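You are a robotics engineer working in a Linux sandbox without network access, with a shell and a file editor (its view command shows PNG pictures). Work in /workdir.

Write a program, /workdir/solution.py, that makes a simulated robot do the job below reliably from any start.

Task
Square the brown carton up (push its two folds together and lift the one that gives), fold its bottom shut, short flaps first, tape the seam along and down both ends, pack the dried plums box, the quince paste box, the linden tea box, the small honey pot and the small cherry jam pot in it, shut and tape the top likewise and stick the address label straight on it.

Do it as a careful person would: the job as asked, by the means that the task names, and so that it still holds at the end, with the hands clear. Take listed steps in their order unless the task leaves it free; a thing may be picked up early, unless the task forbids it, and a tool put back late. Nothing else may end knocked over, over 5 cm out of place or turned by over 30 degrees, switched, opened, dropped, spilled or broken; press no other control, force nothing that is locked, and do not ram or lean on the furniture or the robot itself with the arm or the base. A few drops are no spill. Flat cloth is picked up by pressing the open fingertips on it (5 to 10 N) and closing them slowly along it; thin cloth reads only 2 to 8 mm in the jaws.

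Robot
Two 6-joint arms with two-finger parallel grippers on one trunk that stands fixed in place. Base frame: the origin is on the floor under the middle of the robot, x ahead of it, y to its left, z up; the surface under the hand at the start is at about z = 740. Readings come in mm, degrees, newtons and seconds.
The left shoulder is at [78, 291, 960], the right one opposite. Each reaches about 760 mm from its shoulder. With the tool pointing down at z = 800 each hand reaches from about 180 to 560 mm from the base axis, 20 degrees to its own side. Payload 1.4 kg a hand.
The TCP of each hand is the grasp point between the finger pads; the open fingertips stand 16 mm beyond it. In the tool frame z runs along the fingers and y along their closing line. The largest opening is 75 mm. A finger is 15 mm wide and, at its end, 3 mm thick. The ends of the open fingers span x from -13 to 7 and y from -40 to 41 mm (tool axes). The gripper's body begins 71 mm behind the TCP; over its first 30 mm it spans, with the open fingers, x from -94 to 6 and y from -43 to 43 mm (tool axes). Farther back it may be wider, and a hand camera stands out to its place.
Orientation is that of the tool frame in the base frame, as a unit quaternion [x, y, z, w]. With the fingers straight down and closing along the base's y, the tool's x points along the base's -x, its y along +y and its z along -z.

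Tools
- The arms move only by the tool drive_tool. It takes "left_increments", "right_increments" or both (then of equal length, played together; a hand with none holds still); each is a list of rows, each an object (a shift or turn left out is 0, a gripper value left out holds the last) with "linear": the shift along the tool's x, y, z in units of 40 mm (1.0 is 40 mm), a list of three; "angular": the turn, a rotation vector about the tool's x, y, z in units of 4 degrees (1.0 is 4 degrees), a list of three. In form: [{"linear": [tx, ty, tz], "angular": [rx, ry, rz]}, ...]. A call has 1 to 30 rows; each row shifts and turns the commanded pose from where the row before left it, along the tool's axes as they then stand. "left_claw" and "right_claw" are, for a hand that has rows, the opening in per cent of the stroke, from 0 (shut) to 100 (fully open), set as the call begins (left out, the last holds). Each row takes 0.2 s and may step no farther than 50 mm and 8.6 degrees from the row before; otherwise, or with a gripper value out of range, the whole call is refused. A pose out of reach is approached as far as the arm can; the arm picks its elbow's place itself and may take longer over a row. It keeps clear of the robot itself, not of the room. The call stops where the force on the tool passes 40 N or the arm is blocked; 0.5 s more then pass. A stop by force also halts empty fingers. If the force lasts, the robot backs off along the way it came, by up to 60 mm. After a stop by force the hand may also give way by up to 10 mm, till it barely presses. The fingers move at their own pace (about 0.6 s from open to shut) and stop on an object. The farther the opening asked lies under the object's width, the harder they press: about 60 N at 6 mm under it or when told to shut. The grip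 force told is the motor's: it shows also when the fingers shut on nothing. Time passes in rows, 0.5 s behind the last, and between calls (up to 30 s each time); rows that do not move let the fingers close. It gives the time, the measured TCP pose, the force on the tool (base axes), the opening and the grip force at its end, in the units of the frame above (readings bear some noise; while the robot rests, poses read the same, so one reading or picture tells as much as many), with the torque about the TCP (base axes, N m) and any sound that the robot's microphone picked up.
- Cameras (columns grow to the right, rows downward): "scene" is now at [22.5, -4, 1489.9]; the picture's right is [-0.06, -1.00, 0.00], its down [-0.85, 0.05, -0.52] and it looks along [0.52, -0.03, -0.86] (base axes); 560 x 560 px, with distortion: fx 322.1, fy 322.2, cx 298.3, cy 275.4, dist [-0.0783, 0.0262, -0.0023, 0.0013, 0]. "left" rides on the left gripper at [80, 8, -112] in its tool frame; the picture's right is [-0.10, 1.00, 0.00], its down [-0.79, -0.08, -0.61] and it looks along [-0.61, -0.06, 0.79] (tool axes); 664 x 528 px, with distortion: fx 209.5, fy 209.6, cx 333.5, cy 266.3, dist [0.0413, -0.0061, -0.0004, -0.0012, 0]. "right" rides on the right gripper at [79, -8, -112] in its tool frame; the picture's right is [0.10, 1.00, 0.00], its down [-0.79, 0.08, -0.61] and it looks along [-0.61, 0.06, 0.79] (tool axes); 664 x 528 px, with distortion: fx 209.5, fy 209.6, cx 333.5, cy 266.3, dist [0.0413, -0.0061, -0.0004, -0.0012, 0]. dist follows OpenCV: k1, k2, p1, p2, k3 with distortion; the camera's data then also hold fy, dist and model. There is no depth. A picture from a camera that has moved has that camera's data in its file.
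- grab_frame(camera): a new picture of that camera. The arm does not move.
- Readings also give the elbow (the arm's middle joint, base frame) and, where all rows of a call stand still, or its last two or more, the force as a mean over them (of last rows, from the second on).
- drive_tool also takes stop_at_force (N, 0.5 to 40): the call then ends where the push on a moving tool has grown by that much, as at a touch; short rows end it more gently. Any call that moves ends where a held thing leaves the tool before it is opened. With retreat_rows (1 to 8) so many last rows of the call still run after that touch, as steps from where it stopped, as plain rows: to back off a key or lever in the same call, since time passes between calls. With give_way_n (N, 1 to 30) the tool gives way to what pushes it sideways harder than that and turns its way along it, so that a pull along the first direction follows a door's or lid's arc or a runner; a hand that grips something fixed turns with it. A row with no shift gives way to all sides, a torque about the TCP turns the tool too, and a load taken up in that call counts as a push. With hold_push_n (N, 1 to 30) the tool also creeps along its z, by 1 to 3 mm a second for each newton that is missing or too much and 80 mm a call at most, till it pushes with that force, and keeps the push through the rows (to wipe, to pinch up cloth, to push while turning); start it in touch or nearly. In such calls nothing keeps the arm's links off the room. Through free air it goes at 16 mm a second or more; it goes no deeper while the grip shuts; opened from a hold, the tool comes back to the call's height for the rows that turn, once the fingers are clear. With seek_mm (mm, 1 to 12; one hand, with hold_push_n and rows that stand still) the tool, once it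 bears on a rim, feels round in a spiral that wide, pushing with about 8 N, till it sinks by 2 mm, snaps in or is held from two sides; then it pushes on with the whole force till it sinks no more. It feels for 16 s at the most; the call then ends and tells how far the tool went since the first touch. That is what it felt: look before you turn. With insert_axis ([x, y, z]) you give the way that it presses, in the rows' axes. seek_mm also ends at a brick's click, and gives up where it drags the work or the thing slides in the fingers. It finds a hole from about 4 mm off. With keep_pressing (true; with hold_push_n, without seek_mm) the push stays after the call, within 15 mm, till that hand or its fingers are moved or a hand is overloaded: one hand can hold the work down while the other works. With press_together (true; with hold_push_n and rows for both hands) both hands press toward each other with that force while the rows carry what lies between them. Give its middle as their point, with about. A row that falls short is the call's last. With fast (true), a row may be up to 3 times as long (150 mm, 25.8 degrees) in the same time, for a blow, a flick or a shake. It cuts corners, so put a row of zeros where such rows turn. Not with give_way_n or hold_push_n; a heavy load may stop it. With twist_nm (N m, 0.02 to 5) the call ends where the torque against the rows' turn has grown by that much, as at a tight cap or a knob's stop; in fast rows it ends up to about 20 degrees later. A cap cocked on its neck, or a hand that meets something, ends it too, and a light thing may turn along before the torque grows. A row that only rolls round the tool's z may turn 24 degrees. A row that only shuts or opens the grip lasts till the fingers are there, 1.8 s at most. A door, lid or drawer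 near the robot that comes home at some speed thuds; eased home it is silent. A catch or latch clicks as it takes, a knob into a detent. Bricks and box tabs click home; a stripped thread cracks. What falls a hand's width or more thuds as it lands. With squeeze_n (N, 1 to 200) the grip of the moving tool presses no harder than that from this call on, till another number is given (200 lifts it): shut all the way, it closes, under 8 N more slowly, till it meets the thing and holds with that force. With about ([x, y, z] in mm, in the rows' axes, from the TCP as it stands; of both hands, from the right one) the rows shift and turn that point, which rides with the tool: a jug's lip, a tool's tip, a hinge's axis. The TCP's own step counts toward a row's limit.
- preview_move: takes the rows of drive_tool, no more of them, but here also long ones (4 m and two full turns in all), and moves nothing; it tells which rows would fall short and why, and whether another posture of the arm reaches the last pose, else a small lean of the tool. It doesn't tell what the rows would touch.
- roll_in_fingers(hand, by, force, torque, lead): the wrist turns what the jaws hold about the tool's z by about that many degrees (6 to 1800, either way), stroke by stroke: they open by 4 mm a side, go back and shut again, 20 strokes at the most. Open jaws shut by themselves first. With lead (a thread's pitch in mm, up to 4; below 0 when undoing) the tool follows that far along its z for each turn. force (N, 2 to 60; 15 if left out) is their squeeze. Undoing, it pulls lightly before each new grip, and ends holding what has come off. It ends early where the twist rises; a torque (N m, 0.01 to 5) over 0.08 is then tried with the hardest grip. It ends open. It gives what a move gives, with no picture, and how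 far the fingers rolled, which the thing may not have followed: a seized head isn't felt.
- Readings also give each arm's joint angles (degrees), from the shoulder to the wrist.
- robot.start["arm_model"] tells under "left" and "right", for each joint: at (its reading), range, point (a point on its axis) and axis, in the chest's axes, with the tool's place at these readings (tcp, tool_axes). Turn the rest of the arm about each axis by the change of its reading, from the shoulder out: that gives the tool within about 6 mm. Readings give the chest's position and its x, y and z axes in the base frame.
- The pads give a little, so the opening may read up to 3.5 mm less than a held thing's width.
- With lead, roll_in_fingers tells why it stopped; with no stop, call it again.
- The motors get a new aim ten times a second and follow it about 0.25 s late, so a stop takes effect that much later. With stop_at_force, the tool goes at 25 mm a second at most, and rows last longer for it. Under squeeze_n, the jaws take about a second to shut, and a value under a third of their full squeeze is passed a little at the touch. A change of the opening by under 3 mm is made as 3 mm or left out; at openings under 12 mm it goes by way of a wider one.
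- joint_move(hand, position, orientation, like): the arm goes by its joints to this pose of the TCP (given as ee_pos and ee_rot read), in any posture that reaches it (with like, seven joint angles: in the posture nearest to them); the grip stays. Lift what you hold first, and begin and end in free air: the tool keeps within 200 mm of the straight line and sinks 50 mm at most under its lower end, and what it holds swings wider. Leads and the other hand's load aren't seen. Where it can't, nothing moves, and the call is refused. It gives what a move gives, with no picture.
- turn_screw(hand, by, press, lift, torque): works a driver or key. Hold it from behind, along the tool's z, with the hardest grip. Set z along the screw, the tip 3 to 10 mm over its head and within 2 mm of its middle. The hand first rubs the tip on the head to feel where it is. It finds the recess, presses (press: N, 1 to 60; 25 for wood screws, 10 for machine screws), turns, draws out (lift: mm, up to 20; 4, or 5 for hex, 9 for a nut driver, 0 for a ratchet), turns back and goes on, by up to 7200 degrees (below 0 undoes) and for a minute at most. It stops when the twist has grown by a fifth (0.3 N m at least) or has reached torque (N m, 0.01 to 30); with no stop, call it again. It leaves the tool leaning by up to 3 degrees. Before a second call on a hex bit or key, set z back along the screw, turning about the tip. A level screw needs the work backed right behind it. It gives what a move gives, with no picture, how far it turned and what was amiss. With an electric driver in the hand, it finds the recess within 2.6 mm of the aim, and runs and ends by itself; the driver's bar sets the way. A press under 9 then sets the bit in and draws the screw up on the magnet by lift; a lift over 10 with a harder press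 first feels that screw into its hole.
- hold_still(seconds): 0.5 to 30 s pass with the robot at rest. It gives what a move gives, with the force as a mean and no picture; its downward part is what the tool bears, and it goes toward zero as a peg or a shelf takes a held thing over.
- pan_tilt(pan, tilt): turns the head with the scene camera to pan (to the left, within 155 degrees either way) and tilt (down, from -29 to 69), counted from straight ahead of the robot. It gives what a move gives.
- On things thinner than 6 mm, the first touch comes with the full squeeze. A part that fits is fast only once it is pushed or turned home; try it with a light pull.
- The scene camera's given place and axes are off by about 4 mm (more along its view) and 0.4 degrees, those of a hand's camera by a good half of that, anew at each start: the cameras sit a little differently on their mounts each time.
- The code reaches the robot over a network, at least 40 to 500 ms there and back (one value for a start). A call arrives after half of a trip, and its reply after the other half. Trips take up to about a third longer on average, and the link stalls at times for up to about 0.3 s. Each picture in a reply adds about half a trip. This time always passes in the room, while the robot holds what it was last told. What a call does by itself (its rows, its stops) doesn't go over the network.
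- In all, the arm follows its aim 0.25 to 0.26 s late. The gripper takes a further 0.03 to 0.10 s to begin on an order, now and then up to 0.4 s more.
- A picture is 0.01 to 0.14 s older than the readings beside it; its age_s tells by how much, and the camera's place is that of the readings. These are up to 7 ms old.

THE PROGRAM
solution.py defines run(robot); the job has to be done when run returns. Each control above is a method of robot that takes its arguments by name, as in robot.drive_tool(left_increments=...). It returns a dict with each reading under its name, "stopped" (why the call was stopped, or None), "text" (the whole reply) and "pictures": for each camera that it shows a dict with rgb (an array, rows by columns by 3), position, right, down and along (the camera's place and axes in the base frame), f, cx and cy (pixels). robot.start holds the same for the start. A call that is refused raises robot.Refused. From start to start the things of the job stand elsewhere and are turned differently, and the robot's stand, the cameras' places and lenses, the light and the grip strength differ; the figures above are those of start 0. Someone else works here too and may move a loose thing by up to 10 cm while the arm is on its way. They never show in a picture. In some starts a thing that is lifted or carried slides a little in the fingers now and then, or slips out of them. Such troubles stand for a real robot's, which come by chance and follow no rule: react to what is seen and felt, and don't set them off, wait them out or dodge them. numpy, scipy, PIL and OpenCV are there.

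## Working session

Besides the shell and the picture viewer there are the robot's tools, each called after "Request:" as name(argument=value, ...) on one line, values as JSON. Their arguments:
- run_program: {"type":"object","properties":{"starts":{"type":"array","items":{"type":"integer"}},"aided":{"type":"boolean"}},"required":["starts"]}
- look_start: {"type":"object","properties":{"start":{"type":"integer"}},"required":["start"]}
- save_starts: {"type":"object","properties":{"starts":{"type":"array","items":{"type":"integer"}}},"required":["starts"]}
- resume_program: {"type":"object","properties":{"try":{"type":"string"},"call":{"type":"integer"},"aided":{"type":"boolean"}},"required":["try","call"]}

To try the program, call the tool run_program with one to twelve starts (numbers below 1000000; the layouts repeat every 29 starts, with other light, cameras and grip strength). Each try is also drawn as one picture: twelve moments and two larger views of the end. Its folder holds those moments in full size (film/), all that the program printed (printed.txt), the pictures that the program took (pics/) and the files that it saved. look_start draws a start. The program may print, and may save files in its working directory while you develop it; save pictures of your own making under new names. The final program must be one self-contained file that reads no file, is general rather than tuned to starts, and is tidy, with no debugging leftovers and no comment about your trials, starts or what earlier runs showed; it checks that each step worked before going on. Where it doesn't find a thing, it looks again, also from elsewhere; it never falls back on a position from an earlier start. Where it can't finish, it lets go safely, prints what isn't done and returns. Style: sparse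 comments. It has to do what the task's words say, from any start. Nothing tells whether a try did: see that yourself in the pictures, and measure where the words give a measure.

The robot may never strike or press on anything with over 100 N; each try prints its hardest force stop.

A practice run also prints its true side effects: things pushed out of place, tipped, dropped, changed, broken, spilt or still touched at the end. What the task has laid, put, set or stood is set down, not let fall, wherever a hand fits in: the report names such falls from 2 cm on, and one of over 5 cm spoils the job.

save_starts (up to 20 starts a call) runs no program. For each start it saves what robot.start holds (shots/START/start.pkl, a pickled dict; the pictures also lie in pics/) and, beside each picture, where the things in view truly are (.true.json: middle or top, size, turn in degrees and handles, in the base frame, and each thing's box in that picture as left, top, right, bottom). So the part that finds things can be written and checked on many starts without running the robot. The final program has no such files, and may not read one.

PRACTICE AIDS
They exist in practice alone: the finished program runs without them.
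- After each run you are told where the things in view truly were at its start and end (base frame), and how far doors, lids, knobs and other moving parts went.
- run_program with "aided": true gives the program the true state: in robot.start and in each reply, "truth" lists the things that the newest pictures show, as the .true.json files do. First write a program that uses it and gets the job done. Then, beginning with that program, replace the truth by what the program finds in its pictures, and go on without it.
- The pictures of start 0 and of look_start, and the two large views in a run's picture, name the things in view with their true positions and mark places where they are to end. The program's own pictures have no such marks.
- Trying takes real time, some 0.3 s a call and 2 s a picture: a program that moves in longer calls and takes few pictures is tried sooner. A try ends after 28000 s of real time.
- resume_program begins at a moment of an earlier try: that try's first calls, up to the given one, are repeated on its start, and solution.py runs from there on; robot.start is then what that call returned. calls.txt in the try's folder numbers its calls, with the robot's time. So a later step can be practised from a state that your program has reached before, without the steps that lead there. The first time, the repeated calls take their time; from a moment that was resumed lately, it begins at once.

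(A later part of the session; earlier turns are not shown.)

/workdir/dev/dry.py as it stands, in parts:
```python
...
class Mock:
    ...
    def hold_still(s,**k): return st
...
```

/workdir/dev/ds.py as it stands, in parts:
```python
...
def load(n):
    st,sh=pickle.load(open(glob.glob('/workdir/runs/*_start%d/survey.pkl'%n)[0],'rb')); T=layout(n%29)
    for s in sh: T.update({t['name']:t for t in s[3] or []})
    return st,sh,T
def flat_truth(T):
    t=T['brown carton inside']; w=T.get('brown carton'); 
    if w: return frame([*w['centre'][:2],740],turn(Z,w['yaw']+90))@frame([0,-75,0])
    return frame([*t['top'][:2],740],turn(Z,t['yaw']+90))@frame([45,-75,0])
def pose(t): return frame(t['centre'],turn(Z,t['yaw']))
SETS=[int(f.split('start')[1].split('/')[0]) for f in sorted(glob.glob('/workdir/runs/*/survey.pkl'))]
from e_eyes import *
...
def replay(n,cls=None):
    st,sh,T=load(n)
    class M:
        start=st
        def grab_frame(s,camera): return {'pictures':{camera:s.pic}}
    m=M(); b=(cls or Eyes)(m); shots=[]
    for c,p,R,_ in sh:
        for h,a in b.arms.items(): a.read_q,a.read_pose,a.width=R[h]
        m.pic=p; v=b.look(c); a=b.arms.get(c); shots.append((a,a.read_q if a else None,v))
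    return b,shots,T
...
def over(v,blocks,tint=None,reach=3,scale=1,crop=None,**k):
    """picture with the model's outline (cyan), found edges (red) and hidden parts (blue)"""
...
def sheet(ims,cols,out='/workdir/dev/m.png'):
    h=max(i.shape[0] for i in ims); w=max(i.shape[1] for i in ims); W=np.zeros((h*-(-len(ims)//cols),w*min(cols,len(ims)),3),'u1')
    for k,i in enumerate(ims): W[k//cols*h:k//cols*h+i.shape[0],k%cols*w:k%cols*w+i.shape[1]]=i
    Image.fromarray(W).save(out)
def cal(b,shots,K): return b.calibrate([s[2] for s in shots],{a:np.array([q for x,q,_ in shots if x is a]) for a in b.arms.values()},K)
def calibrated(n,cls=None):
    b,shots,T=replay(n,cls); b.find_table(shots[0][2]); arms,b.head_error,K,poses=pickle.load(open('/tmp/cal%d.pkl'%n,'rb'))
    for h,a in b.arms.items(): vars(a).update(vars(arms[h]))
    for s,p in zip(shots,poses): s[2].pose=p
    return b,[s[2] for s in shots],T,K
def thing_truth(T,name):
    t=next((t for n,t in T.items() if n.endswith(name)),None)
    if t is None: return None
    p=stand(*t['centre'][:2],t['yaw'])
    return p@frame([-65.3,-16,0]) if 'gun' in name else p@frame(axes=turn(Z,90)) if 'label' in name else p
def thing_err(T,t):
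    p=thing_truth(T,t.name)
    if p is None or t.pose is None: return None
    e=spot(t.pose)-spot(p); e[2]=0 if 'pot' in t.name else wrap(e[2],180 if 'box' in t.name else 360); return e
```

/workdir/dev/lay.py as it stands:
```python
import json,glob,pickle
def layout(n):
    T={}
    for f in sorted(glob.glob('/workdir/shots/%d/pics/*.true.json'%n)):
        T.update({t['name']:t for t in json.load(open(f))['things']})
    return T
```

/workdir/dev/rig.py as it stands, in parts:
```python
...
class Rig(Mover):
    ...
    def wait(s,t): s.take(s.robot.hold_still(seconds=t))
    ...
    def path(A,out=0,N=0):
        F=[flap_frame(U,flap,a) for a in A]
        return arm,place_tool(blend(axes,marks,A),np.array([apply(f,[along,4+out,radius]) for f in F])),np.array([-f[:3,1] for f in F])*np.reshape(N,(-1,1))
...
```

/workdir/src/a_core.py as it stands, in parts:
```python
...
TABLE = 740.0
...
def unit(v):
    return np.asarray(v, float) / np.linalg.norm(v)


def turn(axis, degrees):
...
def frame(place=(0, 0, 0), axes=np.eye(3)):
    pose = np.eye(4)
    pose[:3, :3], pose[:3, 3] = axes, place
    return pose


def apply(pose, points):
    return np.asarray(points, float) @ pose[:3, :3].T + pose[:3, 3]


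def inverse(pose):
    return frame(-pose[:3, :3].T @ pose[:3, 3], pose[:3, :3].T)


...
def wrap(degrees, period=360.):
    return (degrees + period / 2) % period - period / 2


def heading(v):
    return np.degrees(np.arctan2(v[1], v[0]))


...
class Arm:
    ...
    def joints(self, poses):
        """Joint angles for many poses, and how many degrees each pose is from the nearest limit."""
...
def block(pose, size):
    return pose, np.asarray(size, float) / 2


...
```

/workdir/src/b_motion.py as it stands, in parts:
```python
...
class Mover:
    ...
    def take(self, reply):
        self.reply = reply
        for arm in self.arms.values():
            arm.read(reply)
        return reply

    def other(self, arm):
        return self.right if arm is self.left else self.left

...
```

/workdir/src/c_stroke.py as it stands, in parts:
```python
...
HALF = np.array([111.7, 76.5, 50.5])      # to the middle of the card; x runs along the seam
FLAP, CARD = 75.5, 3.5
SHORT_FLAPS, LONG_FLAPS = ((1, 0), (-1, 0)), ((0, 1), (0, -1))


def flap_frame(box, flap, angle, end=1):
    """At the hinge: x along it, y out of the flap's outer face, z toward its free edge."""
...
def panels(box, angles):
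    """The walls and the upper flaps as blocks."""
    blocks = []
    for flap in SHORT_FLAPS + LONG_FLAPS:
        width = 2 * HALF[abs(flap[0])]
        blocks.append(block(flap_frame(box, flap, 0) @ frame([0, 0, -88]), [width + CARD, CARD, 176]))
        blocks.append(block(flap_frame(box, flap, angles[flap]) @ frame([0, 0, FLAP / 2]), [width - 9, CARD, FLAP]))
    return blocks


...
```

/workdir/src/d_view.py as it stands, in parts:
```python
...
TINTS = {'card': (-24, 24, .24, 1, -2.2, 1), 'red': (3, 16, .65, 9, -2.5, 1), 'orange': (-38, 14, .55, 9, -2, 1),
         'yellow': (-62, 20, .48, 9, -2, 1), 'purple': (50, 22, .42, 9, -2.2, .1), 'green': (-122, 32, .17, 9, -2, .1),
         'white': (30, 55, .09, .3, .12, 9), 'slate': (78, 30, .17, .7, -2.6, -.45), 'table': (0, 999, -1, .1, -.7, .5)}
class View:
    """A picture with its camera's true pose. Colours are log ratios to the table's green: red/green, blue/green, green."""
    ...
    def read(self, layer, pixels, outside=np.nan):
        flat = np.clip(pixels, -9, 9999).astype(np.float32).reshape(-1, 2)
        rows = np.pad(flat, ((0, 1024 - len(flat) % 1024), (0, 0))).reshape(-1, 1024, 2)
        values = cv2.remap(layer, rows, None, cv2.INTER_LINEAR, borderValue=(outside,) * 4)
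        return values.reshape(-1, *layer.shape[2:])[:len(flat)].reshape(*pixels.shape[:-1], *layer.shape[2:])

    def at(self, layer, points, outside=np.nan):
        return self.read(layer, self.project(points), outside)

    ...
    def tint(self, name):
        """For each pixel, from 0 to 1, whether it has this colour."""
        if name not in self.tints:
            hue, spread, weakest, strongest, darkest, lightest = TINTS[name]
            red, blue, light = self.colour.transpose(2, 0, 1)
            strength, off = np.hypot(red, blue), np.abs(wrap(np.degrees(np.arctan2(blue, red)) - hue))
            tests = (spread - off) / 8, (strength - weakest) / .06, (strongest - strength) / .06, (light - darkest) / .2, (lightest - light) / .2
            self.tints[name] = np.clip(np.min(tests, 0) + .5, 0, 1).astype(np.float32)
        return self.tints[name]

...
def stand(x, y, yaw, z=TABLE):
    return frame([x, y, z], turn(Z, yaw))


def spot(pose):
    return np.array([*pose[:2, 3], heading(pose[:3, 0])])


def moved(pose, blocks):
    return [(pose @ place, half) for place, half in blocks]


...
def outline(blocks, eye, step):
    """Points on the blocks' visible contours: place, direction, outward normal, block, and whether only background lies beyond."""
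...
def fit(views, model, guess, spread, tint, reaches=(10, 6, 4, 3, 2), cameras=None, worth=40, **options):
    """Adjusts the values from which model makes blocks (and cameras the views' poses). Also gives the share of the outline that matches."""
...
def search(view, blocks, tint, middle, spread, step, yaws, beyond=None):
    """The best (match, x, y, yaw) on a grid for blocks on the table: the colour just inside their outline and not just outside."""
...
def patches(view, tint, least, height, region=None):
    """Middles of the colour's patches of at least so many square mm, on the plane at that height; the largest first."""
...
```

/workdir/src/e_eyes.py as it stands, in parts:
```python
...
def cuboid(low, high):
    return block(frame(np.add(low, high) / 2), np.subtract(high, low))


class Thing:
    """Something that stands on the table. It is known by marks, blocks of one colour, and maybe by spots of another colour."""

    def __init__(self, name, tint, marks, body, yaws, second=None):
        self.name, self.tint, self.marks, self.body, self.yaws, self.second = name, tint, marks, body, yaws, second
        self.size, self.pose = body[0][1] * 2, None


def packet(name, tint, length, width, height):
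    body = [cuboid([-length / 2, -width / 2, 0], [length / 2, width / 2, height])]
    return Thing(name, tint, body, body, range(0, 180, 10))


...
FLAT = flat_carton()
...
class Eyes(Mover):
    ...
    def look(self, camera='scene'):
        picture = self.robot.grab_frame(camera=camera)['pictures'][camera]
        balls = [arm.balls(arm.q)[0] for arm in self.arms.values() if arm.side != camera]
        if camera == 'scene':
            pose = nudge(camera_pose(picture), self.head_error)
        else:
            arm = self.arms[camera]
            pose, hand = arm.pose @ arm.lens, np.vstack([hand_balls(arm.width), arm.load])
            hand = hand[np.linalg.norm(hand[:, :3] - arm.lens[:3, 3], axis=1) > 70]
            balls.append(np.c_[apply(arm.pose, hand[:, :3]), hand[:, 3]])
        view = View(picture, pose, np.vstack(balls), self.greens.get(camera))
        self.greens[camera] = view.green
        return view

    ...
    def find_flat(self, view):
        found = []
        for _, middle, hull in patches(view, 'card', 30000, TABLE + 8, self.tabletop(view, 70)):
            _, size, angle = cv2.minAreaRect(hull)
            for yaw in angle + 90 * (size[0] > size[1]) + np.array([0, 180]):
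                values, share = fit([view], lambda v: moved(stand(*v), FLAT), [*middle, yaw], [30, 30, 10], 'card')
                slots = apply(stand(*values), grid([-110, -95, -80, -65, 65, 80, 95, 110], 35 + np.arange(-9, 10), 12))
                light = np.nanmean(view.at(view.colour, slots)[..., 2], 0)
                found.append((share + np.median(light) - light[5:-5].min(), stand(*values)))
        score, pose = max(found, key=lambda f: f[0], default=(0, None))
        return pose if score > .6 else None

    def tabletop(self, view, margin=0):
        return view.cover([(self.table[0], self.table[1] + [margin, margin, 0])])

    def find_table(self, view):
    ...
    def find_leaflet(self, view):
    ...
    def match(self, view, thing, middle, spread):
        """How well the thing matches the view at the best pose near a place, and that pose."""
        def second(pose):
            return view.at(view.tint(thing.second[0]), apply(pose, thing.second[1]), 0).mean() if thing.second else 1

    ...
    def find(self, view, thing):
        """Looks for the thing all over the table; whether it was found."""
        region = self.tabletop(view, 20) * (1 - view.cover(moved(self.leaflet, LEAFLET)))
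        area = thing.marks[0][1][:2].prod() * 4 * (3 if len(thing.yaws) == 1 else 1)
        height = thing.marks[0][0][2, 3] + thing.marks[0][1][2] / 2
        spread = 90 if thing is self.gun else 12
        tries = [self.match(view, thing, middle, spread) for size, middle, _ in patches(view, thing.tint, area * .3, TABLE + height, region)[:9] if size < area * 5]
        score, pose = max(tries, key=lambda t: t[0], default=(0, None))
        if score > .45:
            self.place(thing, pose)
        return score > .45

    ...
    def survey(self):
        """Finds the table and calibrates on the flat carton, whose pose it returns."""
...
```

View /workdir/dev/m.png

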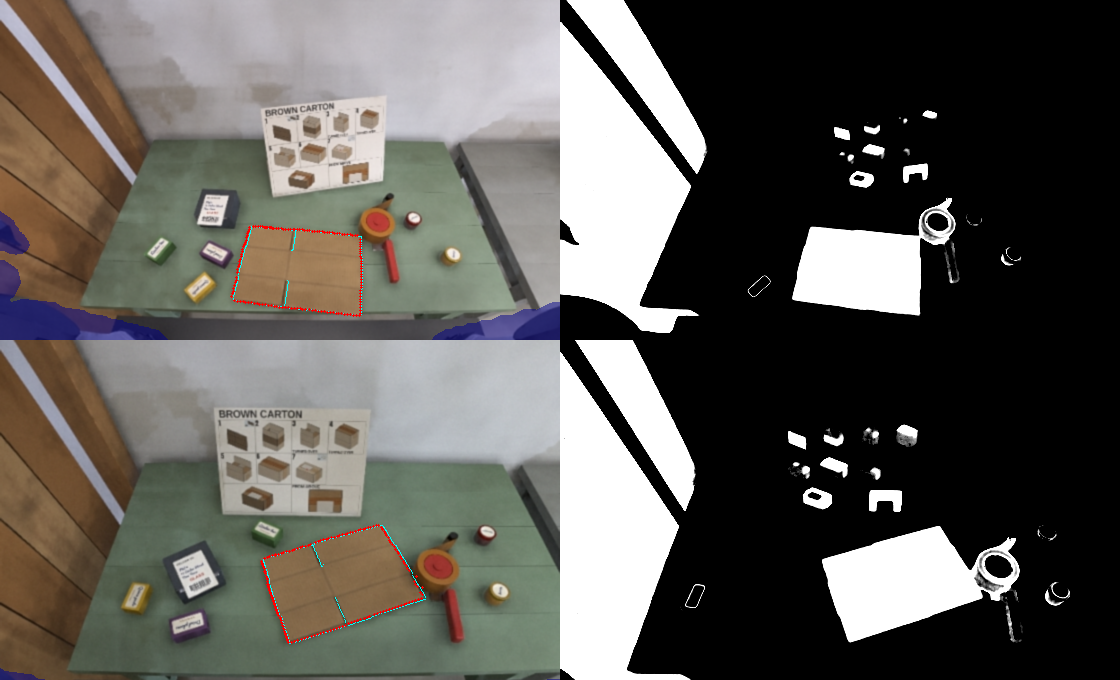

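```bash
cd /workdir && python3 - <<'E'
s=open('src/e_eyes.py').read()
s=s.replace("""        for _, middle, hull in patches(view, 'card', 30000, TABLE + 8, self.tabletop(view, 70)):
            _, size, angle = cv2.minAreaRect(hull)
            for yaw in angle + 90 * (size[0] > size[1]) + np.array([0, 180]):
                values, share = fit([view], lambda v: moved(stand(*v), FLAT), [*middle, yaw], [30, 30, 10], 'card')
""","""        for _, middle, _ in patches(view, 'card', 50000, TABLE + 8, self.tabletop(view)):
            _, *guess = search(view, [cuboid([-126, -185, 0], [126, 185, 8])], 'card', middle, 100, 12.5, range(0, 180, 4))
            for yaw in 0, 180:
                values, share = fit([view], lambda v: moved(stand(*v), FLAT), np.add(guess, [0, 0, yaw]), [30, 30, 10], 'card', (8, 5, 3, 2))
""")
s=s.replace("""        picture = self.robot.grab_frame(camera=camera)['pictures'][camera]
""","""        if camera != 'scene':
            self.wait(.5)
        picture = self.robot.grab_frame(camera=camera)['pictures'][camera]
""")
open('src/e_eyes.py','w').write(s)
s=open('src/b_motion.py').read()
s=s.replace("""    def other(self, arm):""","""    def wait(self, seconds):
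        self.take(self.robot.hold_still(seconds=seconds))

    def other(self, arm):""")
open('src/b_motion.py','w').write(s)
s=open('dev/ds.py').read()
s=s.replace("m=M(); b=(cls or Eyes)(m); shots=[]","m=M(); b=(cls or Eyes)(m); shots=[]; b.wait=lambda t:None")
s=s.replace("SETS=[int(f.split('start')[1].split('/')[0]) for f in sorted(glob.glob('/workdir/runs/*/survey.pkl'))]","SETS=sorted({int(f.split('start')[1].split('/')[0]) for f in glob.glob('/workdir/runs/*/survey.pkl')})")
open('dev/ds.py','w').write(s)
E
cat > /tmp/t9.py <<'E'
import sys; sys.path[:0]=['/workdir/dev']
from ds import *
np.set_printoptions(precision=0)
out={}
for n in SETS:
    b,shots,T=replay(n); v=shots[0][2]; t=time.time(); b.find_table(v); b.find_leaflet(v); K=b.find_flat(v); K0=flat_truth(T); o=''
    if len(shots)>10:
        sc=[s for s in shots if s[0] is None]; K=cal(b,[sc[0]]+[s for s in shots if s[0] is not None],K); v=sc[0][2]
    tb,h=b.table; near=apply(tb,[-h[0],0,0])[0]
    for th in (b.gun,b.label,*b.goods):
        ok=b.find(v,th); e=thing_err(T,th)
        o+=' %s%s'%(th.name[:2],'MISS' if not ok else '?' if e is None else '%.0f/%.0f'%(np.hypot(*e[:2]),abs(e[2])))
    L=T.get('leaflet')
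    print(n,'near %.0f y %.0f..%.0f yaw %.0f'%(near,tb[1,3]-h[1],tb[1,3]+h[1],spot(tb)[2]),'leaf',spot(b.leaflet),spot(inverse(b.leaflet)@stand(*L['centre'][:2],L['yaw']+90)) if L else '','flat',spot(K0),spot(inverse(K0)@K),o,'%.0fs'%(time.time()-t))
E
python3 /tmp/t9.py
```

```text
0 near 247 y -689..592 yaw -0 leaf [703. -48.  -0.]  flat [440. -50.   0.] [-2.  1.  0.]  ta1/0 ad4/0 dr3/0 li3/1 qu3/0 ho3/0 ch3/0 3s
1 near 278 y -592..682 yaw 0 leaf [753. -77.  -2.]  flat [483.  50. -33.] [-3.  1.  0.]  ta2/1 ad5/1 dr5/0 li4/1 qu4/0 ho2/0 ch3/0 3s
2 near 225 y -630..640 yaw 0 leaf [742.  90.   6.]  flat [433.  -6.   0.] [-2.  1.  0.]  ta2/0 ad3/0 dr2/0 li2/0 quMISS ho5/0 ch5/0 3s
3 near 195 y -635..635 yaw 0 leaf [631.  96. -15.] [100.   4.   0.] flat [412. -16. -22.] [-2. -0.  0.]  ta2/0 ad2/0 dr3/0 li2/0 qu2/1 ho5/0 ch3/0 3s
4 near 192 y -639..627 yaw 0 leaf [608.  75.   6.] [99.  3.  0.] flat [396.  21.  30.] [-3. -0. -0.]  ta2/0 ad2/0 dr2/1 li2/2 qu2/2 ho2/0 ch2/0 3s
5 near 341 y -637..652 yaw -0 leaf [793.  72.  -1.]  flat [495. -28.  -2.] [-2.  1.  0.]  ta2/1 ad3/0 dr5/1 li3/2 qu2/1 ho3/0 ch3/0 3s
6 near 280 y -690..590 yaw 0 leaf [793. -40.  -0.]  flat [454. -63.  -7.] [-1. -1. -0.]  ta2/1 ad2/0 dr2/0 li1/1 qu1/1 ho2/0 ch2/0 3s
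7 near 190 y -640..645 yaw 0 leaf [ 655. -111.   11.]  flat [343.  -7.  -7.] [ 0.  5. -0.]  ta2/0 ad6/0 dr7/2 li9/0 qu7/1 ho4/0 ch2/0 1s
8 near 346 y -583..689 yaw -0 leaf [834.  20.  -4.]  flat [512.  42. -27.] [-1.  0.  1.]  ta1/0 ad2/0 dr2/1 li1/3 qu3/1 ho2/0 ch2/0 3s
9 near 250 y -685..585 yaw 0 leaf [ 680. -102.    2.]  flat [435. -33.   1.] [-1. -0.  0.]  ta1/1 ad1/0 dr0/0 liMISS qu2/0 ho3/0 ch2/0 3s
10 near 196 y -735..542 yaw -0 leaf [682.  22.  -1.]  flat [ 458. -113.   18.] [3. 4. 0.]  ta5/0 ad4/0 dr5/0 li6/0 qu6/0 ho7/0 ch8/0 1s
11 near 195 y -680..595 yaw 0 leaf [699. -57.  -3.]  flat [480.   9.  95.] [0. 1. 0.]  ta1/1 ad2/0 dr2/0 li2/1 qu2/1 ho4/0 ch4/0 3s
12 near 255 y -690..590 yaw 0 leaf [713. -47.   0.]  flat [440. -50.   0.] [-0.  1.  0.]  ta2/0 ad2/0 dr1/0 li1/0 qu1/0 ho2/0 ch2/0 3s
13 near 185 y -585..695 yaw 0 leaf [605.   4. -15.] [97. -4.  0.] flat [390. 107.  84.] [ 0.  4. -0.]  ta1/1 ad5/1 dr4/1 li3/0 qu4/0 ho3/0 ch4/0 3s
14 near 290 y -630..650 yaw 0 leaf [785. -51. -10.]  flat [470.   6.   3.] [-1.  0. -1.]  ta0/0 ad1/1 dr1/1 li1/2 qu3/1 ho4/0 ch4/0 3s
15 near 297 y -586..687 yaw -0 leaf [801. 108.   4.]  flat [491.  83.  13.] [-1. -1. -0.]  ta2/0 ad1/0 dr1/1 li0/0 qu2/1 ho3/0 ch2/0 3s
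16 near 340 y -640..645 yaw 0 leaf [847.  61.  -3.]  flat [514.  -1.  12.] [1. 1. 0.]  ta3/1 ad1/0 dr2/1 li2/0 qu2/0 ho2/0 ch2/0 3s
17 near 190 y -640..635 yaw 0 leaf [675.  -5.   1.]  flat [378.  -7.  15.] [-1.  2.  0.]  ta1/0 ad3/0 drMISS li4/2 qu3/1 ho2/0 ch2/0 3s
```

```bash
cd /workdir && cat > /tmp/t10.py <<'E'
import sys; sys.path[:0]=['/workdir/dev']
from ds import *
ims=[]
for n,k in ((2,2),(9,1),(17,0),(18,0)):
    if n not in SETS: continue
    b,shots,T=replay(n); v=shots[0][2]; b.find_table(v); b.find_leaflet(v); th=b.goods[k]; P=thing_truth(T,th.name)
    print(n,th.name,b.match(v,th,P[:2,3],12)[0],[(round(p[0]),p[1]) for p in patches(v,th.tint,100,TABLE+30,b.tabletop(v,20))][:6])
    ims.append(over(v,moved(P,th.marks),th.tint,crop=260,step=5)); v.rgb=np.dstack([v.tint(th.tint)*255+6]*3); ims.append(over(v,moved(P,th.marks),crop=260))
# colour statistics of the rims of all boxes
for k in range(3):
    rows=[]
    for n in SETS:
        b,shots,T=replay(n); v=shots[0][2]; th=b.goods[k]; P=thing_truth(T,th.name)
        pl,_,out,_,free=outline(moved(P,th.marks),v.pose[:3,3],4); c=v.at(v.colour,pl[free]-out[free]*6)
        c=c[np.hypot(c[:,0],c[:,1])>.15]; h=np.degrees(np.arctan2(c[:,1],c[:,0])); h=wrap(h-TINTS[th.tint][0])+TINTS[th.tint][0]
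        rows.append([*np.percentile(h,[25,50,75]),*np.percentile(np.hypot(c[:,0],c[:,1])*100,[25,50]),*np.percentile(c[:,2]*100,[10,90])])
    print(th.name,TINTS[th.tint]); print(np.min(rows,0).round(),np.max(rows,0).round())
sheet(ims,6)
E
python3 /tmp/t10.py
```

```text
2 quince paste box 0.43402772281237506 [(10982, array([ 506.72, -262.67])), (2254, array([674.72, 406.24])), (662, array([ 401.37, -456.63]))]
9 linden tea box 0.6579275284687616 [(3981, array([619.49, 382.97]))]
17 dried plums box 0.4327883360519337 [(3462, array([577.65,  48.34]))]
dried plums box (50, 22, 0.42, 9, -2.2, 0.1)
[  40.   45.   47.   20.   24. -129.  -32.] [ 50.  52.  57.  48.  56. -72.  49.]
linden tea box (-122, 32, 0.17, 9, -2, 0.1)
[-132. -130. -126.   17.   19.  -99.  -32.] [-117. -116.   46.   26.   34.  -48.   50.]
quince paste box (-62, 20, 0.48, 9, -2, 1)
[-69. -66. -63.  18.  19. -69.   4.] [-59. -56.  16.  55.  70. -20.  53.]
```

View /workdir/dev/m.png

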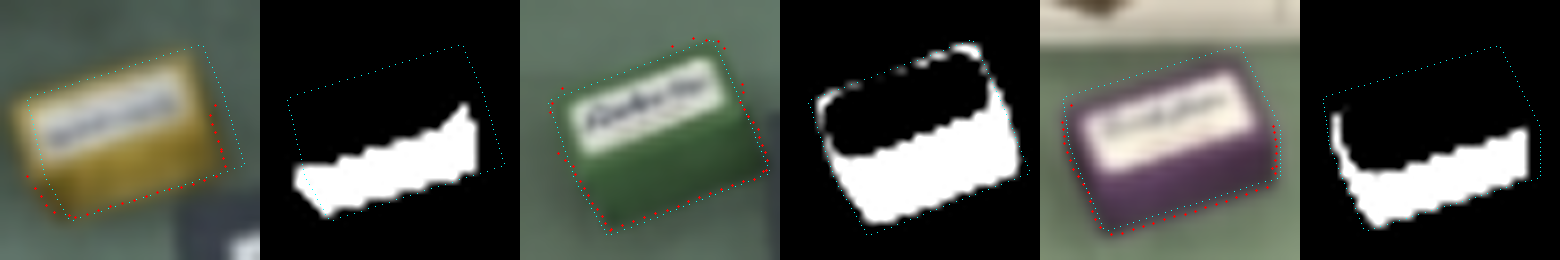

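```bash
cd /workdir && python3 - <<'E'
s=open('src/d_view.py').read()
s=s.replace("""        if name not in self.tints:
""","""        if name == 'any':
            return 1 - self.tint('table')
        if name not in self.tints:
""")
open('src/d_view.py','w').write(s)
s=open('src/e_eyes.py').read()
s=s.replace('''    """Something that stands on the table. It is known by marks, blocks of one colour, and maybe by spots of another colour."""

    def __init__(self, name, tint, marks, body, yaws, second=None):
        self.name, self.tint, self.marks, self.body, self.yaws, self.second = name, tint, marks, body, yaws, second
        self.size, self.pose = body[0][1] * 2, None
''','''    """Something that stands on the table. It is known by marks, blocks of one colour, and maybe by spots of another colour."""

    def __init__(self, name, tint, marks, body, yaws, second=None):
        self.name, self.tint, self.marks, self.body, self.yaws, self.second = name, tint, marks, body, yaws, second
        self.size, self.pose, self.sign = body[0][1] * 2, None, second[0] if tint == 'any' else tint
''')
s=s.replace("""    return Thing(name, tint, body, body, range(0, 180, 10))""","""    ring = [[x * (length / 2 - 1), y * (width / 2 - 1), height / 2] for x, y in itertools.product(np.linspace(-1, 1, 5), repeat=2) if max(abs(x), abs(y)) == 1]
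    return Thing(name, 'any', body, body, range(0, 180, 10), (tint, ring))""")
s=s.replace("patches(view, thing.tint, area * .3,","patches(view, thing.sign, area * .3,")
s=s.replace("spread = 90 if thing is self.gun else 12","spread = 90 if thing is self.gun else 20")
open('src/e_eyes.py','w').write(s)
E
cat > /tmp/t10.py <<'E'
import sys; sys.path[:0]=['/workdir/dev']
from ds import *
np.set_printoptions(precision=2)
for n in SETS:
    b,shots,T=replay(n); v=shots[0][2]; b.find_table(v); b.find_leaflet(v); K=b.find_flat(v); o=''
    if len(shots)>10:
        sc=[s for s in shots if s[0] is None]; K=cal(b,[sc[0]]+[s for s in shots if s[0] is not None],K)
        pickle.dump((b.arms,b.head_error,K,[s[2].pose for s in shots]),open('/tmp/cal%d.pkl'%n,'wb'))
    m=b.match
    for th in (b.gun,b.label,*b.goods):
        S=[]
        def mm(*a): r=m(*a); S.append(r[0]); return r
        b.match=mm; ok=b.find(v,th); e=thing_err(T,th); S=sorted(S+[0,0])[::-1]
        o+='  %s %s %2.0f>%2.0f'%(th.name[:2],'MISS' if not ok else '?' if e is None else '%.0f/%.0f'%(np.hypot(*e[:2]),abs(e[2])),S[0]*100,S[1]*100)
    print('%2d'%n,o)
E
python3 /tmp/t10.py
```

```text
 0   ta 1/0 94>94  ad 4/0 97> 0  dr 3/1 93> 0  li 3/1 88> 0  qu 3/1 73>29  ho 3/0 91>63  ch 3/0 90> 0
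 1   ta 2/1 92>85  ad 5/1 97> 0  dr 5/1 94> 0  li 5/1 82> 0  qu 4/0 59>19  ho 2/0 87>57  ch 3/0 90> 0
 2   ta 2/0 91>59  ad 3/0 97> 0  dr 2/0 92> 0  li 2/1 75> 0  qu 2/2 62> 9  ho 5/0 87>70  ch 5/0 91> 0
 3   ta 2/0 94>91  ad 2/0 97> 0  dr 3/0 94> 0  li 2/0 87> 0  qu 2/0 65>12  ho 5/0 90>71  ch 3/0 89> 0
 4   ta 2/0 90>43  ad 2/0 97> 0  dr 3/1 90> 0  li 2/2 84> 0  qu 2/1 79>14  ho 2/0 89>63  ch 2/0 91> 0
 5   ta 2/1 92>90  ad 3/0 97> 0  dr 5/1 94> 0  li 3/2 87> 0  qu 2/0 76>21  ho 3/0 90>67  ch 3/0 91> 0
 6   ta 2/1 94>93  ad 2/0 97> 3  dr 2/0 94> 0  li 1/0 77> 0  qu 2/1 63>22  ho 2/0 90>57  ch 2/0 90> 0
 7   ta 2/0 94>93  ad 6/0 97> 0  dr 6/1 92> 0  li 9/0 80> 0  qu 6/0 59>17  ho 4/0 79>70  ch 2/0 90> 0
 8   ta 1/0 88>40  ad 2/0 97> 0  dr 1/1 94> 0  li 0/3 80> 0  qu 3/0 72>21  ho 2/0 90>62  ch 2/0 91> 0
 9   ta 1/1 94>87  ad 1/0 97> 0  dr 1/0 86> 0  li 1/1 71> 0  qu 1/0 80>18  ho 3/0 90>73  ch 2/0 91> 0
10   ta 5/0 97>93  ad 4/0 97> 0  dr 5/0 91> 0  li 5/0 87> 0  qu 5/0 72>29  ho 7/0 90>64  ch 8/0 90> 0
11   ta 1/1 93>93  ad 2/0 97> 0  dr 1/0 86> 0  li 2/0 87> 0  qu 1/0 66> 7  ho 4/0 91>59  ch 4/0 90> 0
12   ta 2/0 94>93  ad 2/0 97> 0  dr 1/1 89> 0  li 1/0 85> 0  qu 1/0 70>27  ho 2/0 89>67  ch 2/0 90> 0
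13   ta 1/1 95>73  ad 5/1 97> 0  dr 4/0 73> 0  li 3/0 87> 0  qu 4/0 75>28  ho 3/0 90>67  ch 4/0 91> 0
14   ta 0/0 92>90  ad 1/1 97> 0  dr 0/0 79> 0  li 1/1 75> 0  qu 3/0 69>15  ho 4/0 77>64  ch 4/0 91> 0
15   ta 2/0 93>92  ad 1/0 96> 2  dr 0/1 84> 0  li 1/0 75> 0  qu 2/0 69>10  ho 3/0 90>71  ch 2/0 90> 0
16   ta 3/1 84>37  ad 1/0 97> 0  dr 2/1 82> 0  li 2/0 74> 0  qu 2/0 60>14  ho 2/0 80>53  ch 2/0 69> 0
17   ta 1/0 91>91  ad 3/0 97> 0  dr 3/0 82> 0  li 4/1 87> 0  qu 2/0 59>15  ho 2/0 75>53  ch 2/0 89> 0
```

```bash
cd /workdir
python3 - <<'E'
import glob,pickle,sys
sys.path[:0]=['src','dev']
for d in sorted(glob.glob('runs/0[2-7]*_start12')):
    fs=sorted(glob.glob(d+'/shot*.pkl'))
    if fs:
        x=pickle.load(open(fs[0],'rb')); print(d[5:8],len(fs),len(x),end=' | ')
E
grep -n "tint == 'any'" src/e_eyes.py
```

```text
021 6 5 | 022 8 5 | 023 10 5 | 025 13 5 | 026 11 5 | 027 6 5 | 028 10 5 | 029 7 5 | 030 13 5 | 032 10 5 | 033 11 5 | 034 11 5 | 035 6 5 | 036 9 5 | 037 7 5 | 038 15 5 | 039 20 5 | 040 14 5 | 041 5 5 | 042 10 5 | 043 2 5 | 044 3 5 | 045 7 5 | 046 6 5 | 050 7 5 | 051 11 5 | 052 8 5 | 053 2 5 | 054 6 5 | 055 3 5 | 056 17 5 | 057 2 5 | 058 2 5 | 059 9 5 | 060 16 5 | 061 10 5 | 062 37 5 | 063 13 5 | 064 17 5 | 065 15 5 | 066 9 5 | 067 23 5 | 068 26 5 | 069 6 5 | 070 9 5 | 071 12 5 | 072 5 5 | 073 11 5 | 074 15 5 | 30:        self.size, self.pose, self.sign = body[0][1] * 2, None, second[0] if tint == 'any' else tint
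```

```bash
cd /workdir && python3 - <<'E'
s=open('src/c_stroke.py').read()
s=s.replace('''SHORT_FLAPS, LONG_FLAPS = ((1, 0), (-1, 0)), ((0, 1), (0, -1))
''','''SHORT_FLAPS, LONG_FLAPS = ((1, 0), (-1, 0)), ((0, 1), (0, -1))
FLAPS = SHORT_FLAPS + LONG_FLAPS
''')
s=s.replace('''    """The walls and the upper flaps as blocks."""
    blocks = []
    for flap in SHORT_FLAPS + LONG_FLAPS:
        width = 2 * HALF[abs(flap[0])]
        blocks.append(block(flap_frame(box, flap, 0) @ frame([0, 0, -88]), [width + CARD, CARD, 176]))
        blocks.append(block(flap_frame(box, flap, angles[flap]) @ frame([0, 0, FLAP / 2]), [width - 9, CARD, FLAP]))
    return blocks
''','''    """The walls, down to the table, and then the upper flaps as blocks."""
    walls, flaps = [], []
    for flap in FLAPS:
        width, hinge = 2 * HALF[abs(flap[0])], flap_frame(box, flap, 0)
        depth = hinge[2, 3] - TABLE
        walls.append(block(hinge @ frame([0, 0, -depth / 2]), [width + CARD, CARD, depth]))
        flaps.append(block(flap_frame(box, flap, angles[flap]) @ frame([0, 0, FLAP / 2]), [width - 7, CARD, FLAP]))
    return walls + flaps


def tube(angle):
    """The carton lying on a long wall, whose middle is the origin, and opened by this angle."""
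    rise = turn(X, -angle) @ -Y * 2 * HALF[1]
    a, b = np.array([[0, HALF[0], CARD / 2], [0, -HALF[0], CARD / 2]])
    corners = [a, b, b + rise, a + rise]
    return [block(frame((p + q) / 2, np.c_[X, unit(q - p), np.cross(X, unit(q - p))]), [2 * (HALF[2] + FLAP), np.linalg.norm(q - p), CARD])
            for p, q in zip(corners, corners[1:] + corners[:1])]
''')
open('src/c_stroke.py','w').write(s)
E
cat > dev/old.py <<'E'
"""old start-12 shots with truth"""
from ds import *
def truth_box(T,a0=90):
    a=next((t['now'] for n,t in T.items() if n.endswith(('left wall','right wall'))),None) or next((180-t['now'] for n,t in T.items() if n.endswith('back wall')),a0)
    c,n=np.cos(np.radians(a)),np.sin(np.radians(a)); k=153.
    mid={'front':np.array([0,k/2]),'back':np.array([k*c,k/2-k*n]),'left':np.array([-111.5+k*c/2,k/2-k*n/2]),'right':np.array([111.5+k*c/2,k/2-k*n/2])}
    P,Q=[],[]; fl={}
    for nm,t in T.items():
        w=nm.split()
        if nm=='brown carton': P.append([0,k/2,0]); Q.append(t['centre'])
        elif nm=='brown carton inside': P.append([0,0,-44.5]); Q.append(t['top'])
        elif nm.endswith('wall'): P.append([*mid[w[2]],0]); Q.append(t['centre'])
        elif nm.endswith('flap'): P.append([*mid[w[2]],(51 if w[2] in('front','back') else 47)*(1 if w[3]=='top' else -1)]); Q.append(t['pivot']); fl[w[2][0]+w[3][0]]=t['now']
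    P,Q=np.array(P),np.array(Q); R=Rotation.align_vectors(Q-Q.mean(0),P-P.mean(0))[0].as_matrix()
    B=frame(Q.mean(0)-R@P.mean(0),R); U=an=None
    if abs(B[2,2])>.99:
        x=B[:3,0]*np.sign(B[1,0]); U=frame(apply(B,[k*c/2,0,0]),turn(Z,heading(x))); e='t' if B[2,2]>0 else 'b'; an={}
        for w,d in(('r',X),('l',-X),('f',Y),('b',-Y)):
            f=tuple(int(round(v)) for v in(U[:3,:3].T@B[:3,:3]@d)[:2]); an[f]=fl.get(w+e)
    return B,a,U,an
def shots(run):
    st=pickle.load(open('/workdir/shots/12/start.pkl','rb')); arms={h:Arm(st,h) for h in SIDES}
    for f in sorted(glob.glob('/workdir/runs/%03d_start12/shot*.pkl'%run)):
        c,p,T,H,truth=pickle.load(open(f,'rb'))
        if c!='scene' or not truth: continue
        balls=[]
        for h,a in arms.items(): a.width=H[h][1]; balls.append(a.balls(a.joints(H[h][0])[0])[0])
        yield f[-6:-4],View(p,T,np.vstack(balls),np.array([-.12,-.15,4.8])),{t['name']:t for t in truth}
E
cat > /tmp/t11.py <<'E'
import sys; sys.path[:0]=['/workdir/dev']
from old import *
np.set_printoptions(precision=0)
dice=np.random.default_rng(0); ims=[]
def model(v,z):
    box=stand(*v[:3],z); box[:3,1]+=box[:3,0]*np.radians(v[3]); return panels(box,dict(zip(FLAPS,v[4:])))
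for run in map(int,sys.argv[1:]):
  for k,v,T in shots(run):
    try: B,a,U,an=truth_box(T)
    except Exception: continue
    if U is None or None in an.values() or not(abs(U[2,3]-866)<4 or abs(U[2,3]-792)<4): continue
    tv=np.r_[spot(U),0,[an[f] for f in FLAPS]]; z=866 if U[2,3]>830 else 792.3; t=time.time()
    g=tv+dice.normal(size=8)*[10,10,4,0,6,6,6,6]
    x,s=fit([v],lambda x:model(x,z),g,[20,20,8,2,12,12,12,12],'card',(10,7,5,3,2),inner=True,worth=80)
    vis=v.at(v.clear,outline(model(x,z),v.pose[:3,3],8)[0],0).mean()
    print(run,k,tv,'a %.0f'%a,'err',x-tv,'share %.2f vis %.2f %.1fs'%(s,vis,time.time()-t))
    ims.append(over(v,model(x,z),'card',crop=300,inner=True))
sheet(ims[::max(1,-(-len(ims)//15))],5)
E
python3 /tmp/t11.py 35 36 42 56 68 70 71 74
```

```text
35 02 [367. -67. 111.   0.   0.  -0.   1.  12.] a 92 err [ 9.  1.  1. -1. -2.  3. -3.  1.] share 0.92 vis 0.94 0.1s
35 03 [353. -72. 113.   0.   0.  -0.   1.   0.] a 92 err [ 9.  0.  1. -1. -2.  2. -2.  1.] share 0.94 vis 0.93 0.1s
35 04 [353. -72. 113.   0.   0.  -0.   1.   0.] a 92 err [ 9.  0.  1. -1. -2.  2. -2.  1.] share 0.96 vis 0.93 0.1s
35 05 [349. -90. 104.   0.   0.  -0.   1.   0.] a 90 err [ 9.  1.  1.  1. -2.  2. -3.  3.] share 0.92 vis 1.00 0.1s
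36 00 [349. -90. 104.   0.   0.  -0.   1.   0.] a 90 err [ 9.  1.  0.  1. -1.  1. -3.  2.] share 0.90 vis 1.00 0.1s
36 01 [349. -89. 104.   0.   0.  -0.   1.   0.] a 90 err [ 9.  1.  0.  1. -1.  1. -2.  2.] share 0.95 vis 0.93 0.1s
36 02 [350. -92. 104.   0.  34.  34.   1.   0.] a 89 err [ 9.  1.  1.  1. -2.  1. -2.  2.] share 0.93 vis 0.81 0.1s
36 03 [351. -92. 104.   0.  86.  94.   1.   0.] a 89 err [ 8.  0. -0. -0.  7.  4. -1.  1.] share 0.89 vis 0.68 0.1s
36 04 [351. -92. 104.   0. 127. 138.   1.   0.] a 89 err [  8.   0.   1.   1.   4. -13.  -1.   2.] share 0.93 vis 0.49 0.1s
36 06 [351. -92. 104.   0.  81.  83.   1.   0.] a 89 err [ 8.  1.  0.  2. -6.  1. -2.  2.] share 0.91 vis 0.79 0.1s
36 07 [351. -92. 104.   0.  81.  83.   1.   0.] a 89 err [  8.   0.   1.   1. -14.   2.  -2.   2.] share 0.92 vis 0.80 0.1s
36 08 [351. -92. 104.   0.  81.  83.   1.   0.] a 89 err [ 8.  0.  1.  2. -4.  1. -2.  2.] share 0.91 vis 0.80 0.1s
42 00 [351. -92. 105.   0.  81.  83.   1.   0.] a 89 err [ 8.  0.  1.  1.  8.  2. -2.  1.] share 0.92 vis 1.00 0.1s
42 01 [ 433. -102.   92.    0.   81.   83.    1.    0.] a 89 err [ 7.  1.  0.  1. -6.  1. -1.  0.] share 0.80 vis 0.95 0.1s
42 02 [431. -99.  93.   0.  84.  86.   1.  36.] a 89 err [ 8.  1.  0. -0.  2.  2. -2.  2.] share 0.94 vis 0.88 0.1s
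42 03 [442. -98.  93.   0.  89.  89.   1.  78.] a 89 err [ 6.  3.  0.  2. -7. -2.  4. -3.] share 0.95 vis 0.83 0.1s
42 04 [440. -99. 100.   0.  84.  88.   1.  41.] a 88 err [ 6.  0.  0.  0. -0.  4. -1. 14.] share 0.84 vis 0.95 0.1s
42 05 [ 440. -103.  104.    0.   83.   88.    0.   41.] a 88 err [ 7.  1. -0.  1.  2.  1. -1.  2.] share 0.83 vis 0.93 0.1s
42 06 [ 437. -102.  103.    0.   86.   86.   40.   36.] a 90 err [ 9.  2.  1.  2. -2.  1. -7.  2.] share 0.91 vis 0.99 0.1s
42 07 [ 438. -102.  103.    0.   89.   89.   77.   36.] a 90 err [9. 2. 1. 2. 2. 1. 3. 2.] share 0.92 vis 0.99 0.1s
42 08 [440. -62. 121.   0.  86.  86.  41.  36.] a 90 err [ 8.  1.  1.  2.  2.  0. -3.  3.] share 0.94 vis 1.00 0.1s
42 09 [440. -63. 121.   0.  86.  86.  41.  36.] a 90 err [ 8.  1.  1.  2.  3.  1. -4.  4.] share 0.95 vis 1.00 0.1s
56 00 [351. -92. 105.   0.  81.  83.   1.   0.] a 89 err [ 8.  1.  0.  2.  3.  0. -2.  1.] share 0.92 vis 1.00 0.1s
56 01 [ 460. -113.  135.    0.   81.   83.    1.   -0.] a 88 err [ 8.  1.  0.  1.  2.  0. -0. -0.] share 0.87 vis 0.98 0.1s
56 02 [ 462. -118.  136.    0.   84.   87.    1.   37.] a 89 err [ 8.  3.  0.  1.  1. -1. -2.  1.] share 0.81 vis 0.90 0.1s
56 03 [ 462. -116.  136.    0.   88.   89.    1.   76.] a 89 err [ 6.  2.  1.  2. -1. -1. -0. -1.] share 0.83 vis 0.83 0.1s
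56 04 [ 470. -108.  132.    0.   84.   88.    1.   40.] a 88 err [ 7.  2. -0.  0. -0. -0. -1. -0.] share 0.73 vis 0.78 0.1s
56 05 [ 469. -112.  130.    0.   84.   88.   -0.   40.] a 88 err [ 6.  2. -0.  1. -0. -1. -4. -0.] share 0.73 vis 0.81 0.1s
56 06 [ 467. -112.  130.    0.   86.   86.   40.   38.] a 90 err [ 7.  2.  1.  1.  0. -1. -2. -0.] share 0.94 vis 0.92 0.1s
56 07 [ 469. -112.  130.    0.   89.   89.   77.   38.] a 90 err [ 6.  3.  1.  1. -1. -2.  0.  0.] share 0.94 vis 0.94 0.1s
56 08 [ 469. -110.  139.    0.   86.   86.   41.   38.] a 90 err [ 7.  2.  1.  0.  0. -1. -3.  0.] share 0.86 vis 0.93 0.1s
56 09 [ 469. -111.  139.    0.   90.   90.   88.   82.] a 90 err [ 9.  2.  0.  1.  7. -3.  6. 12.] share 0.95 vis 0.46 0.1s
56 10 [ 467. -113.  139.    0.   90.   90.   90.   90.] a 90 err [12.  3.  1.  1. -4. -2. -6. -0.] share 0.81 vis 0.58 0.1s
56 11 [ 469. -111.  139.    0.   90.   90.   90.   90.] a 90 err [ 11.  -1.   1.   1. -10.  -5.  31.   6.] share 0.67 vis 0.77 0.1s
56 12 [ 468. -112.  139.    0.   90.   90.   90.   90.] a 90 err [-10. -19.  -3.   2.   0.  -5.  -7.   9.] share 0.51 vis 0.67 0.1s
56 13 [ 468. -112.  139.    0.   90.   90.   90.   90.] a 90 err [  8.   4.  -0.   0. -17.   1.  -6.  -5.] share 0.79 vis 0.83 0.1s
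56 14 [ 468. -112.  139.    0.   90.   90.   90.   90.] a 90 err [11.  2.  1.  1.  4.  4. -2.  3.] share 0.62 vis 0.58 0.1s
56 15 [ 468. -112.  139.    0.   90.   90.   90.   90.] a 90 err [ 11.  -2.  -0.  -1.   7.   4.  30. -29.] share 0.40 vis 0.84 0.1s
56 16 [ 468. -112.  139.    0.   90.   90.   90.   90.] a 90 err [11.  1.  0.  1.  0.  2. -2. -3.] share 0.88 vis 1.00 0.1s
68 00 [423.   0.  57.   0.   1.  -0.   1.  -1.] a 90 err [ 8.  2. -0. -1.  1. -3. -3.  1.] share 0.72 vis 1.00 0.1s
68 01 [425.   1.  57.   0.   1.  -0.   1.  -1.] a 90 err [ 7.  1. -1. -1.  1. -2. -1.  1.] share 0.49 vis 0.81 0.1s
68 02 [423.   1.  57.   0.   1.  -0.   1.  -1.] a 90 err [ 7.  1. -1. -0.  1. -2. -1.  0.] share 0.47 vis 0.68 0.1s
68 03 [406.   0.  66.   0.   1.  -0.   1.  -1.] a 90 err [ 8.  1. -0.  0. -0. -1. 18.  2.] share 0.62 vis 0.68 0.1s
68 04 [387.   2.  75.   0.   1.  -0.   1.  -1.] a 90 err [  9.   0.   0.   0.  -0.   3. -10.   2.] share 0.58 vis 0.67 0.1s
68 07 [367.   0.  86.   0.   1.  -0.   1.  -1.] a 90 err [ 8.  2.  0. -0.  1. -0. -3.  2.] share 0.61 vis 0.90 0.1s
68 08 [367.   1.  86.   0.   1.  -0.   1.  -1.] a 90 err [ 8.  1. -0. -0. -0.  1. -3.  2.] share 0.67 vis 1.00 0.1s
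68 10 [367.   1.  86.   0.  -0.  -0.   1.  -1.] a 90 err [ 8.  1. -0.  0. -0.  1. -2.  2.] share 0.67 vis 1.00 0.1s
68 11 [367.   1.  86.   0.  -0.  -0.   1.  -1.] a 90 err [ 8.  1. -0. -0. -0.  1. -3.  2.] share 0.73 vis 1.00 0.1s
68 13 [367.   1.  86.   0.  -0.  -0.   1.  -1.] a 90 err [ 8.  1. -0.  0. -0.  1. -1.  2.] share 0.68 vis 1.00 0.1s
68 14 [367.   1.  86.   0.  -0.  -0.   1.  -1.] a 90 err [ 8.  0. -0. -0. -1.  2. -2.  2.] share 0.73 vis 1.00 0.1s
68 16 [366.   2.  86.   0.  -1.  -1.   1.  -1.] a 90 err [ 7. -2. -0.  0. -2. 15. -1.  1.] share 0.60 vis 1.00 0.1s
68 17 [366.   2.  86.   0.  -1.  -1.   1.  -1.] a 90 err [ 8.  1. -0. -0. -0.  0. -2.  2.] share 0.76 vis 1.00 0.1s
68 19 [366.   2.  85.   0.  -1.  -1.   1.  -1.] a 90 err [ 7.  2.  0.  0.  0. -0. -2.  1.] share 0.69 vis 1.00 0.1s
68 20 [366.   2.  85.   0.  -1.  -1.   1.  -1.] a 90 err [ 8.  2.  0. -0.  0.  0. -2.  2.] share 0.75 vis 1.00 0.1s
68 22 [366.   2.  85.   0.  -1.  -1.   1.  -1.] a 90 err [ 7. -1.  0.  0. -2. 14. -2.  1.] share 0.63 vis 1.00 0.1s
68 23 [366.   1.  86.   0.  -1.  -1.   1.  -1.] a 90 err [ 8.  1.  0. -0. -0.  0. -3.  2.] share 0.73 vis 0.92 0.1s
68 24 [366.   1.  85.   0. 122. 109.   1.  -1.] a 90 err [ 9.  0. -1. -0.  5. -3. -3.  2.] share 0.91 vis 0.59 0.1s
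68 25 [366.   2.  85.   0.  71.  63.   1.  -1.] a 90 err [ 8.  2. -0. -0. -0. -1. -2.  2.] share 0.91 vis 1.00 0.1s
70 00 [429. -99. 102.   0.  71.  63.   1.  -1.] a 90 err [ 8.  3.  1. -0.  3. -1. -3.  2.] share 0.86 vis 1.00 0.1s
70 01 [ 434. -103.  101.    0.   71.   63.    1.   -1.] a 90 err [  8.   3.   0.   0.   2.  -2. -30.   2.] share 0.64 vis 0.80 0.1s
70 02 [ 434. -103.  101.    0.   76.   96.    1.   -9.] a 90 err [ 8.  3.  0.  1. -1. -7. -3.  2.] share 0.91 vis 0.48 0.1s
70 03 [ 435. -106.  101.    0.   82.   97.   35.   -8.] a 87 err [ 8.  2.  0. -1.  1. -4. -4.  1.] share 0.96 vis 0.42 0.1s
70 04 [ 434. -106.  101.    0.   82.   90.   37.   -1.] a 87 err [ 7.  3.  1. -1.  5. -2. -4.  1.] share 0.92 vis 0.69 0.1s
70 05 [ 436. -105.  101.    0.   88.   89.   77.   -1.] a 87 err [ 7.  3.  1. -1. -1. -1. -0.  1.] share 0.95 vis 0.70 0.1s
70 06 [ 472. -111.  142.    0.   83.   88.   40.   -1.] a 87 err [ 7.  3.  1. -1. -0. -0. -3.  2.] share 0.88 vis 0.77 0.1s
70 07 [ 471. -111.  141.    0.   83.   88.   40.   -0.] a 87 err [ 8.  1.  1. -1.  2.  2. -1.  1.] share 0.87 vis 0.84 0.1s
70 08 [ 469. -110.  141.    0.   86.   86.   35.   37.] a 90 err [ 6.  3.  1.  0. -2. -2. -2.  1.] share 0.90 vis 0.70 0.1s
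71 00 [ 472. -112.  142.    0.   83.   88.   40.   -1.] a 87 err [ 7.  3.  1. -1. -3. -1. -3.  1.] share 0.89 vis 0.77 0.1s
71 01 [ 497. -143.  147.    0.   83.   88.   40.    0.] a 87 err [ 7.  2.  1. -1. -0. -1. -1.  1.] share 0.87 vis 0.81 0.1s
71 02 [ 502. -145.  148.    0.   86.   86.   35.   36.] a 90 err [ 5.  3.  0.  0. -2. -2. -2.  1.] share 0.88 vis 0.78 0.1s
71 03 [ 502. -145.  148.    0.   89.   89.   35.   78.] a 90 err [ 5.  3.  1.  1. -2. -2. -2. -2.] share 0.90 vis 0.68 0.1s
71 04 [ 463. -123.  137.    0.   86.   86.   35.   41.] a 90 err [ 7.  2.  1. -0. -2. -2. -3.  1.] share 0.92 vis 0.82 0.1s
71 05 [ 463. -123.  137.    0.   90.   90.   90.   89.] a 90 err [ 7.  3.  0.  0.  8. -6. -1.  2.] share 0.95 vis 0.60 0.1s
71 06 [ 463. -124.  137.    0.   90.   90.   90.   90.] a 90 err [ 8.  3.  1. -1. -6.  4. -1. -3.] share 0.82 vis 0.54 0.1s
71 07 [ 463. -124.  137.    0.   90.   90.   90.   90.] a 89 err [ 6.  3.  0.  0. -9. -7. -8. -6.] share 0.69 vis 0.79 0.1s
71 08 [ 463. -124.  137.    0.   90.   90.   90.   90.] a 89 err [10.  1.  0.  2.  2.  5.  2.  5.] share 0.76 vis 0.67 0.0s
71 09 [ 463. -124.  137.    0.   90.   90.   90.   90.] a 90 err [ 4.  4.  1. -1. -1. -5. -7. -9.] share 0.71 vis 0.92 0.1s
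71 10 [ 463. -124.  137.    0.   90.   90.   90.   90.] a 89 err [ 6.  3.  1.  0. 11.  0. -2.  1.] share 0.73 vis 1.00 0.1s
71 11 [ 463. -124.  137.    0.   90.   90.   90.   90.] a 89 err [ 7.  2. -0. -2. -2.  3. -6. -2.] share 0.94 vis 1.00 0.1s
74 00 [ 463. -123.  137.    0.   90.   90.   90.   90.] a 89 err [ 7.  2.  1.  1. 10.  1.  7. -2.] share 0.92 vis 1.00 0.1s
74 01 [ 463. -123.  137.    0.   90.   90.   90.   90.] a 89 err [  8.   3.   0.   1.  -4. -14.  -1.  -4.] share 0.91 vis 0.54 0.1s
74 05 [ 464. -125.  137.    0.   90.   90.   90.   90.] a 90 err [8. 3. 0. 0. 8. 2. 6. 6.] share 0.80 vis 0.69 0.1s
74 07 [ 464. -125.  137.    0.   90.   90.   90.   90.] a 90 err [ 10.   1.   0.   0.  -4.   4.  32. -10.] share 0.82 vis 0.29 0.1s
74 11 [ 464. -126.  137.    0.   90.   90.   90.   90.] a 90 err [ 8.  2.  0. -0. -6.  2. -1.  1.] share 0.70 vis 0.33 0.1s
74 13 [ 464. -126.  137.    0.   90.   90.   90.   90.] a 90 err [8. 1. 0. 2. 2. 1. 5. 2.] share 0.76 vis 0.94 0.1s
```

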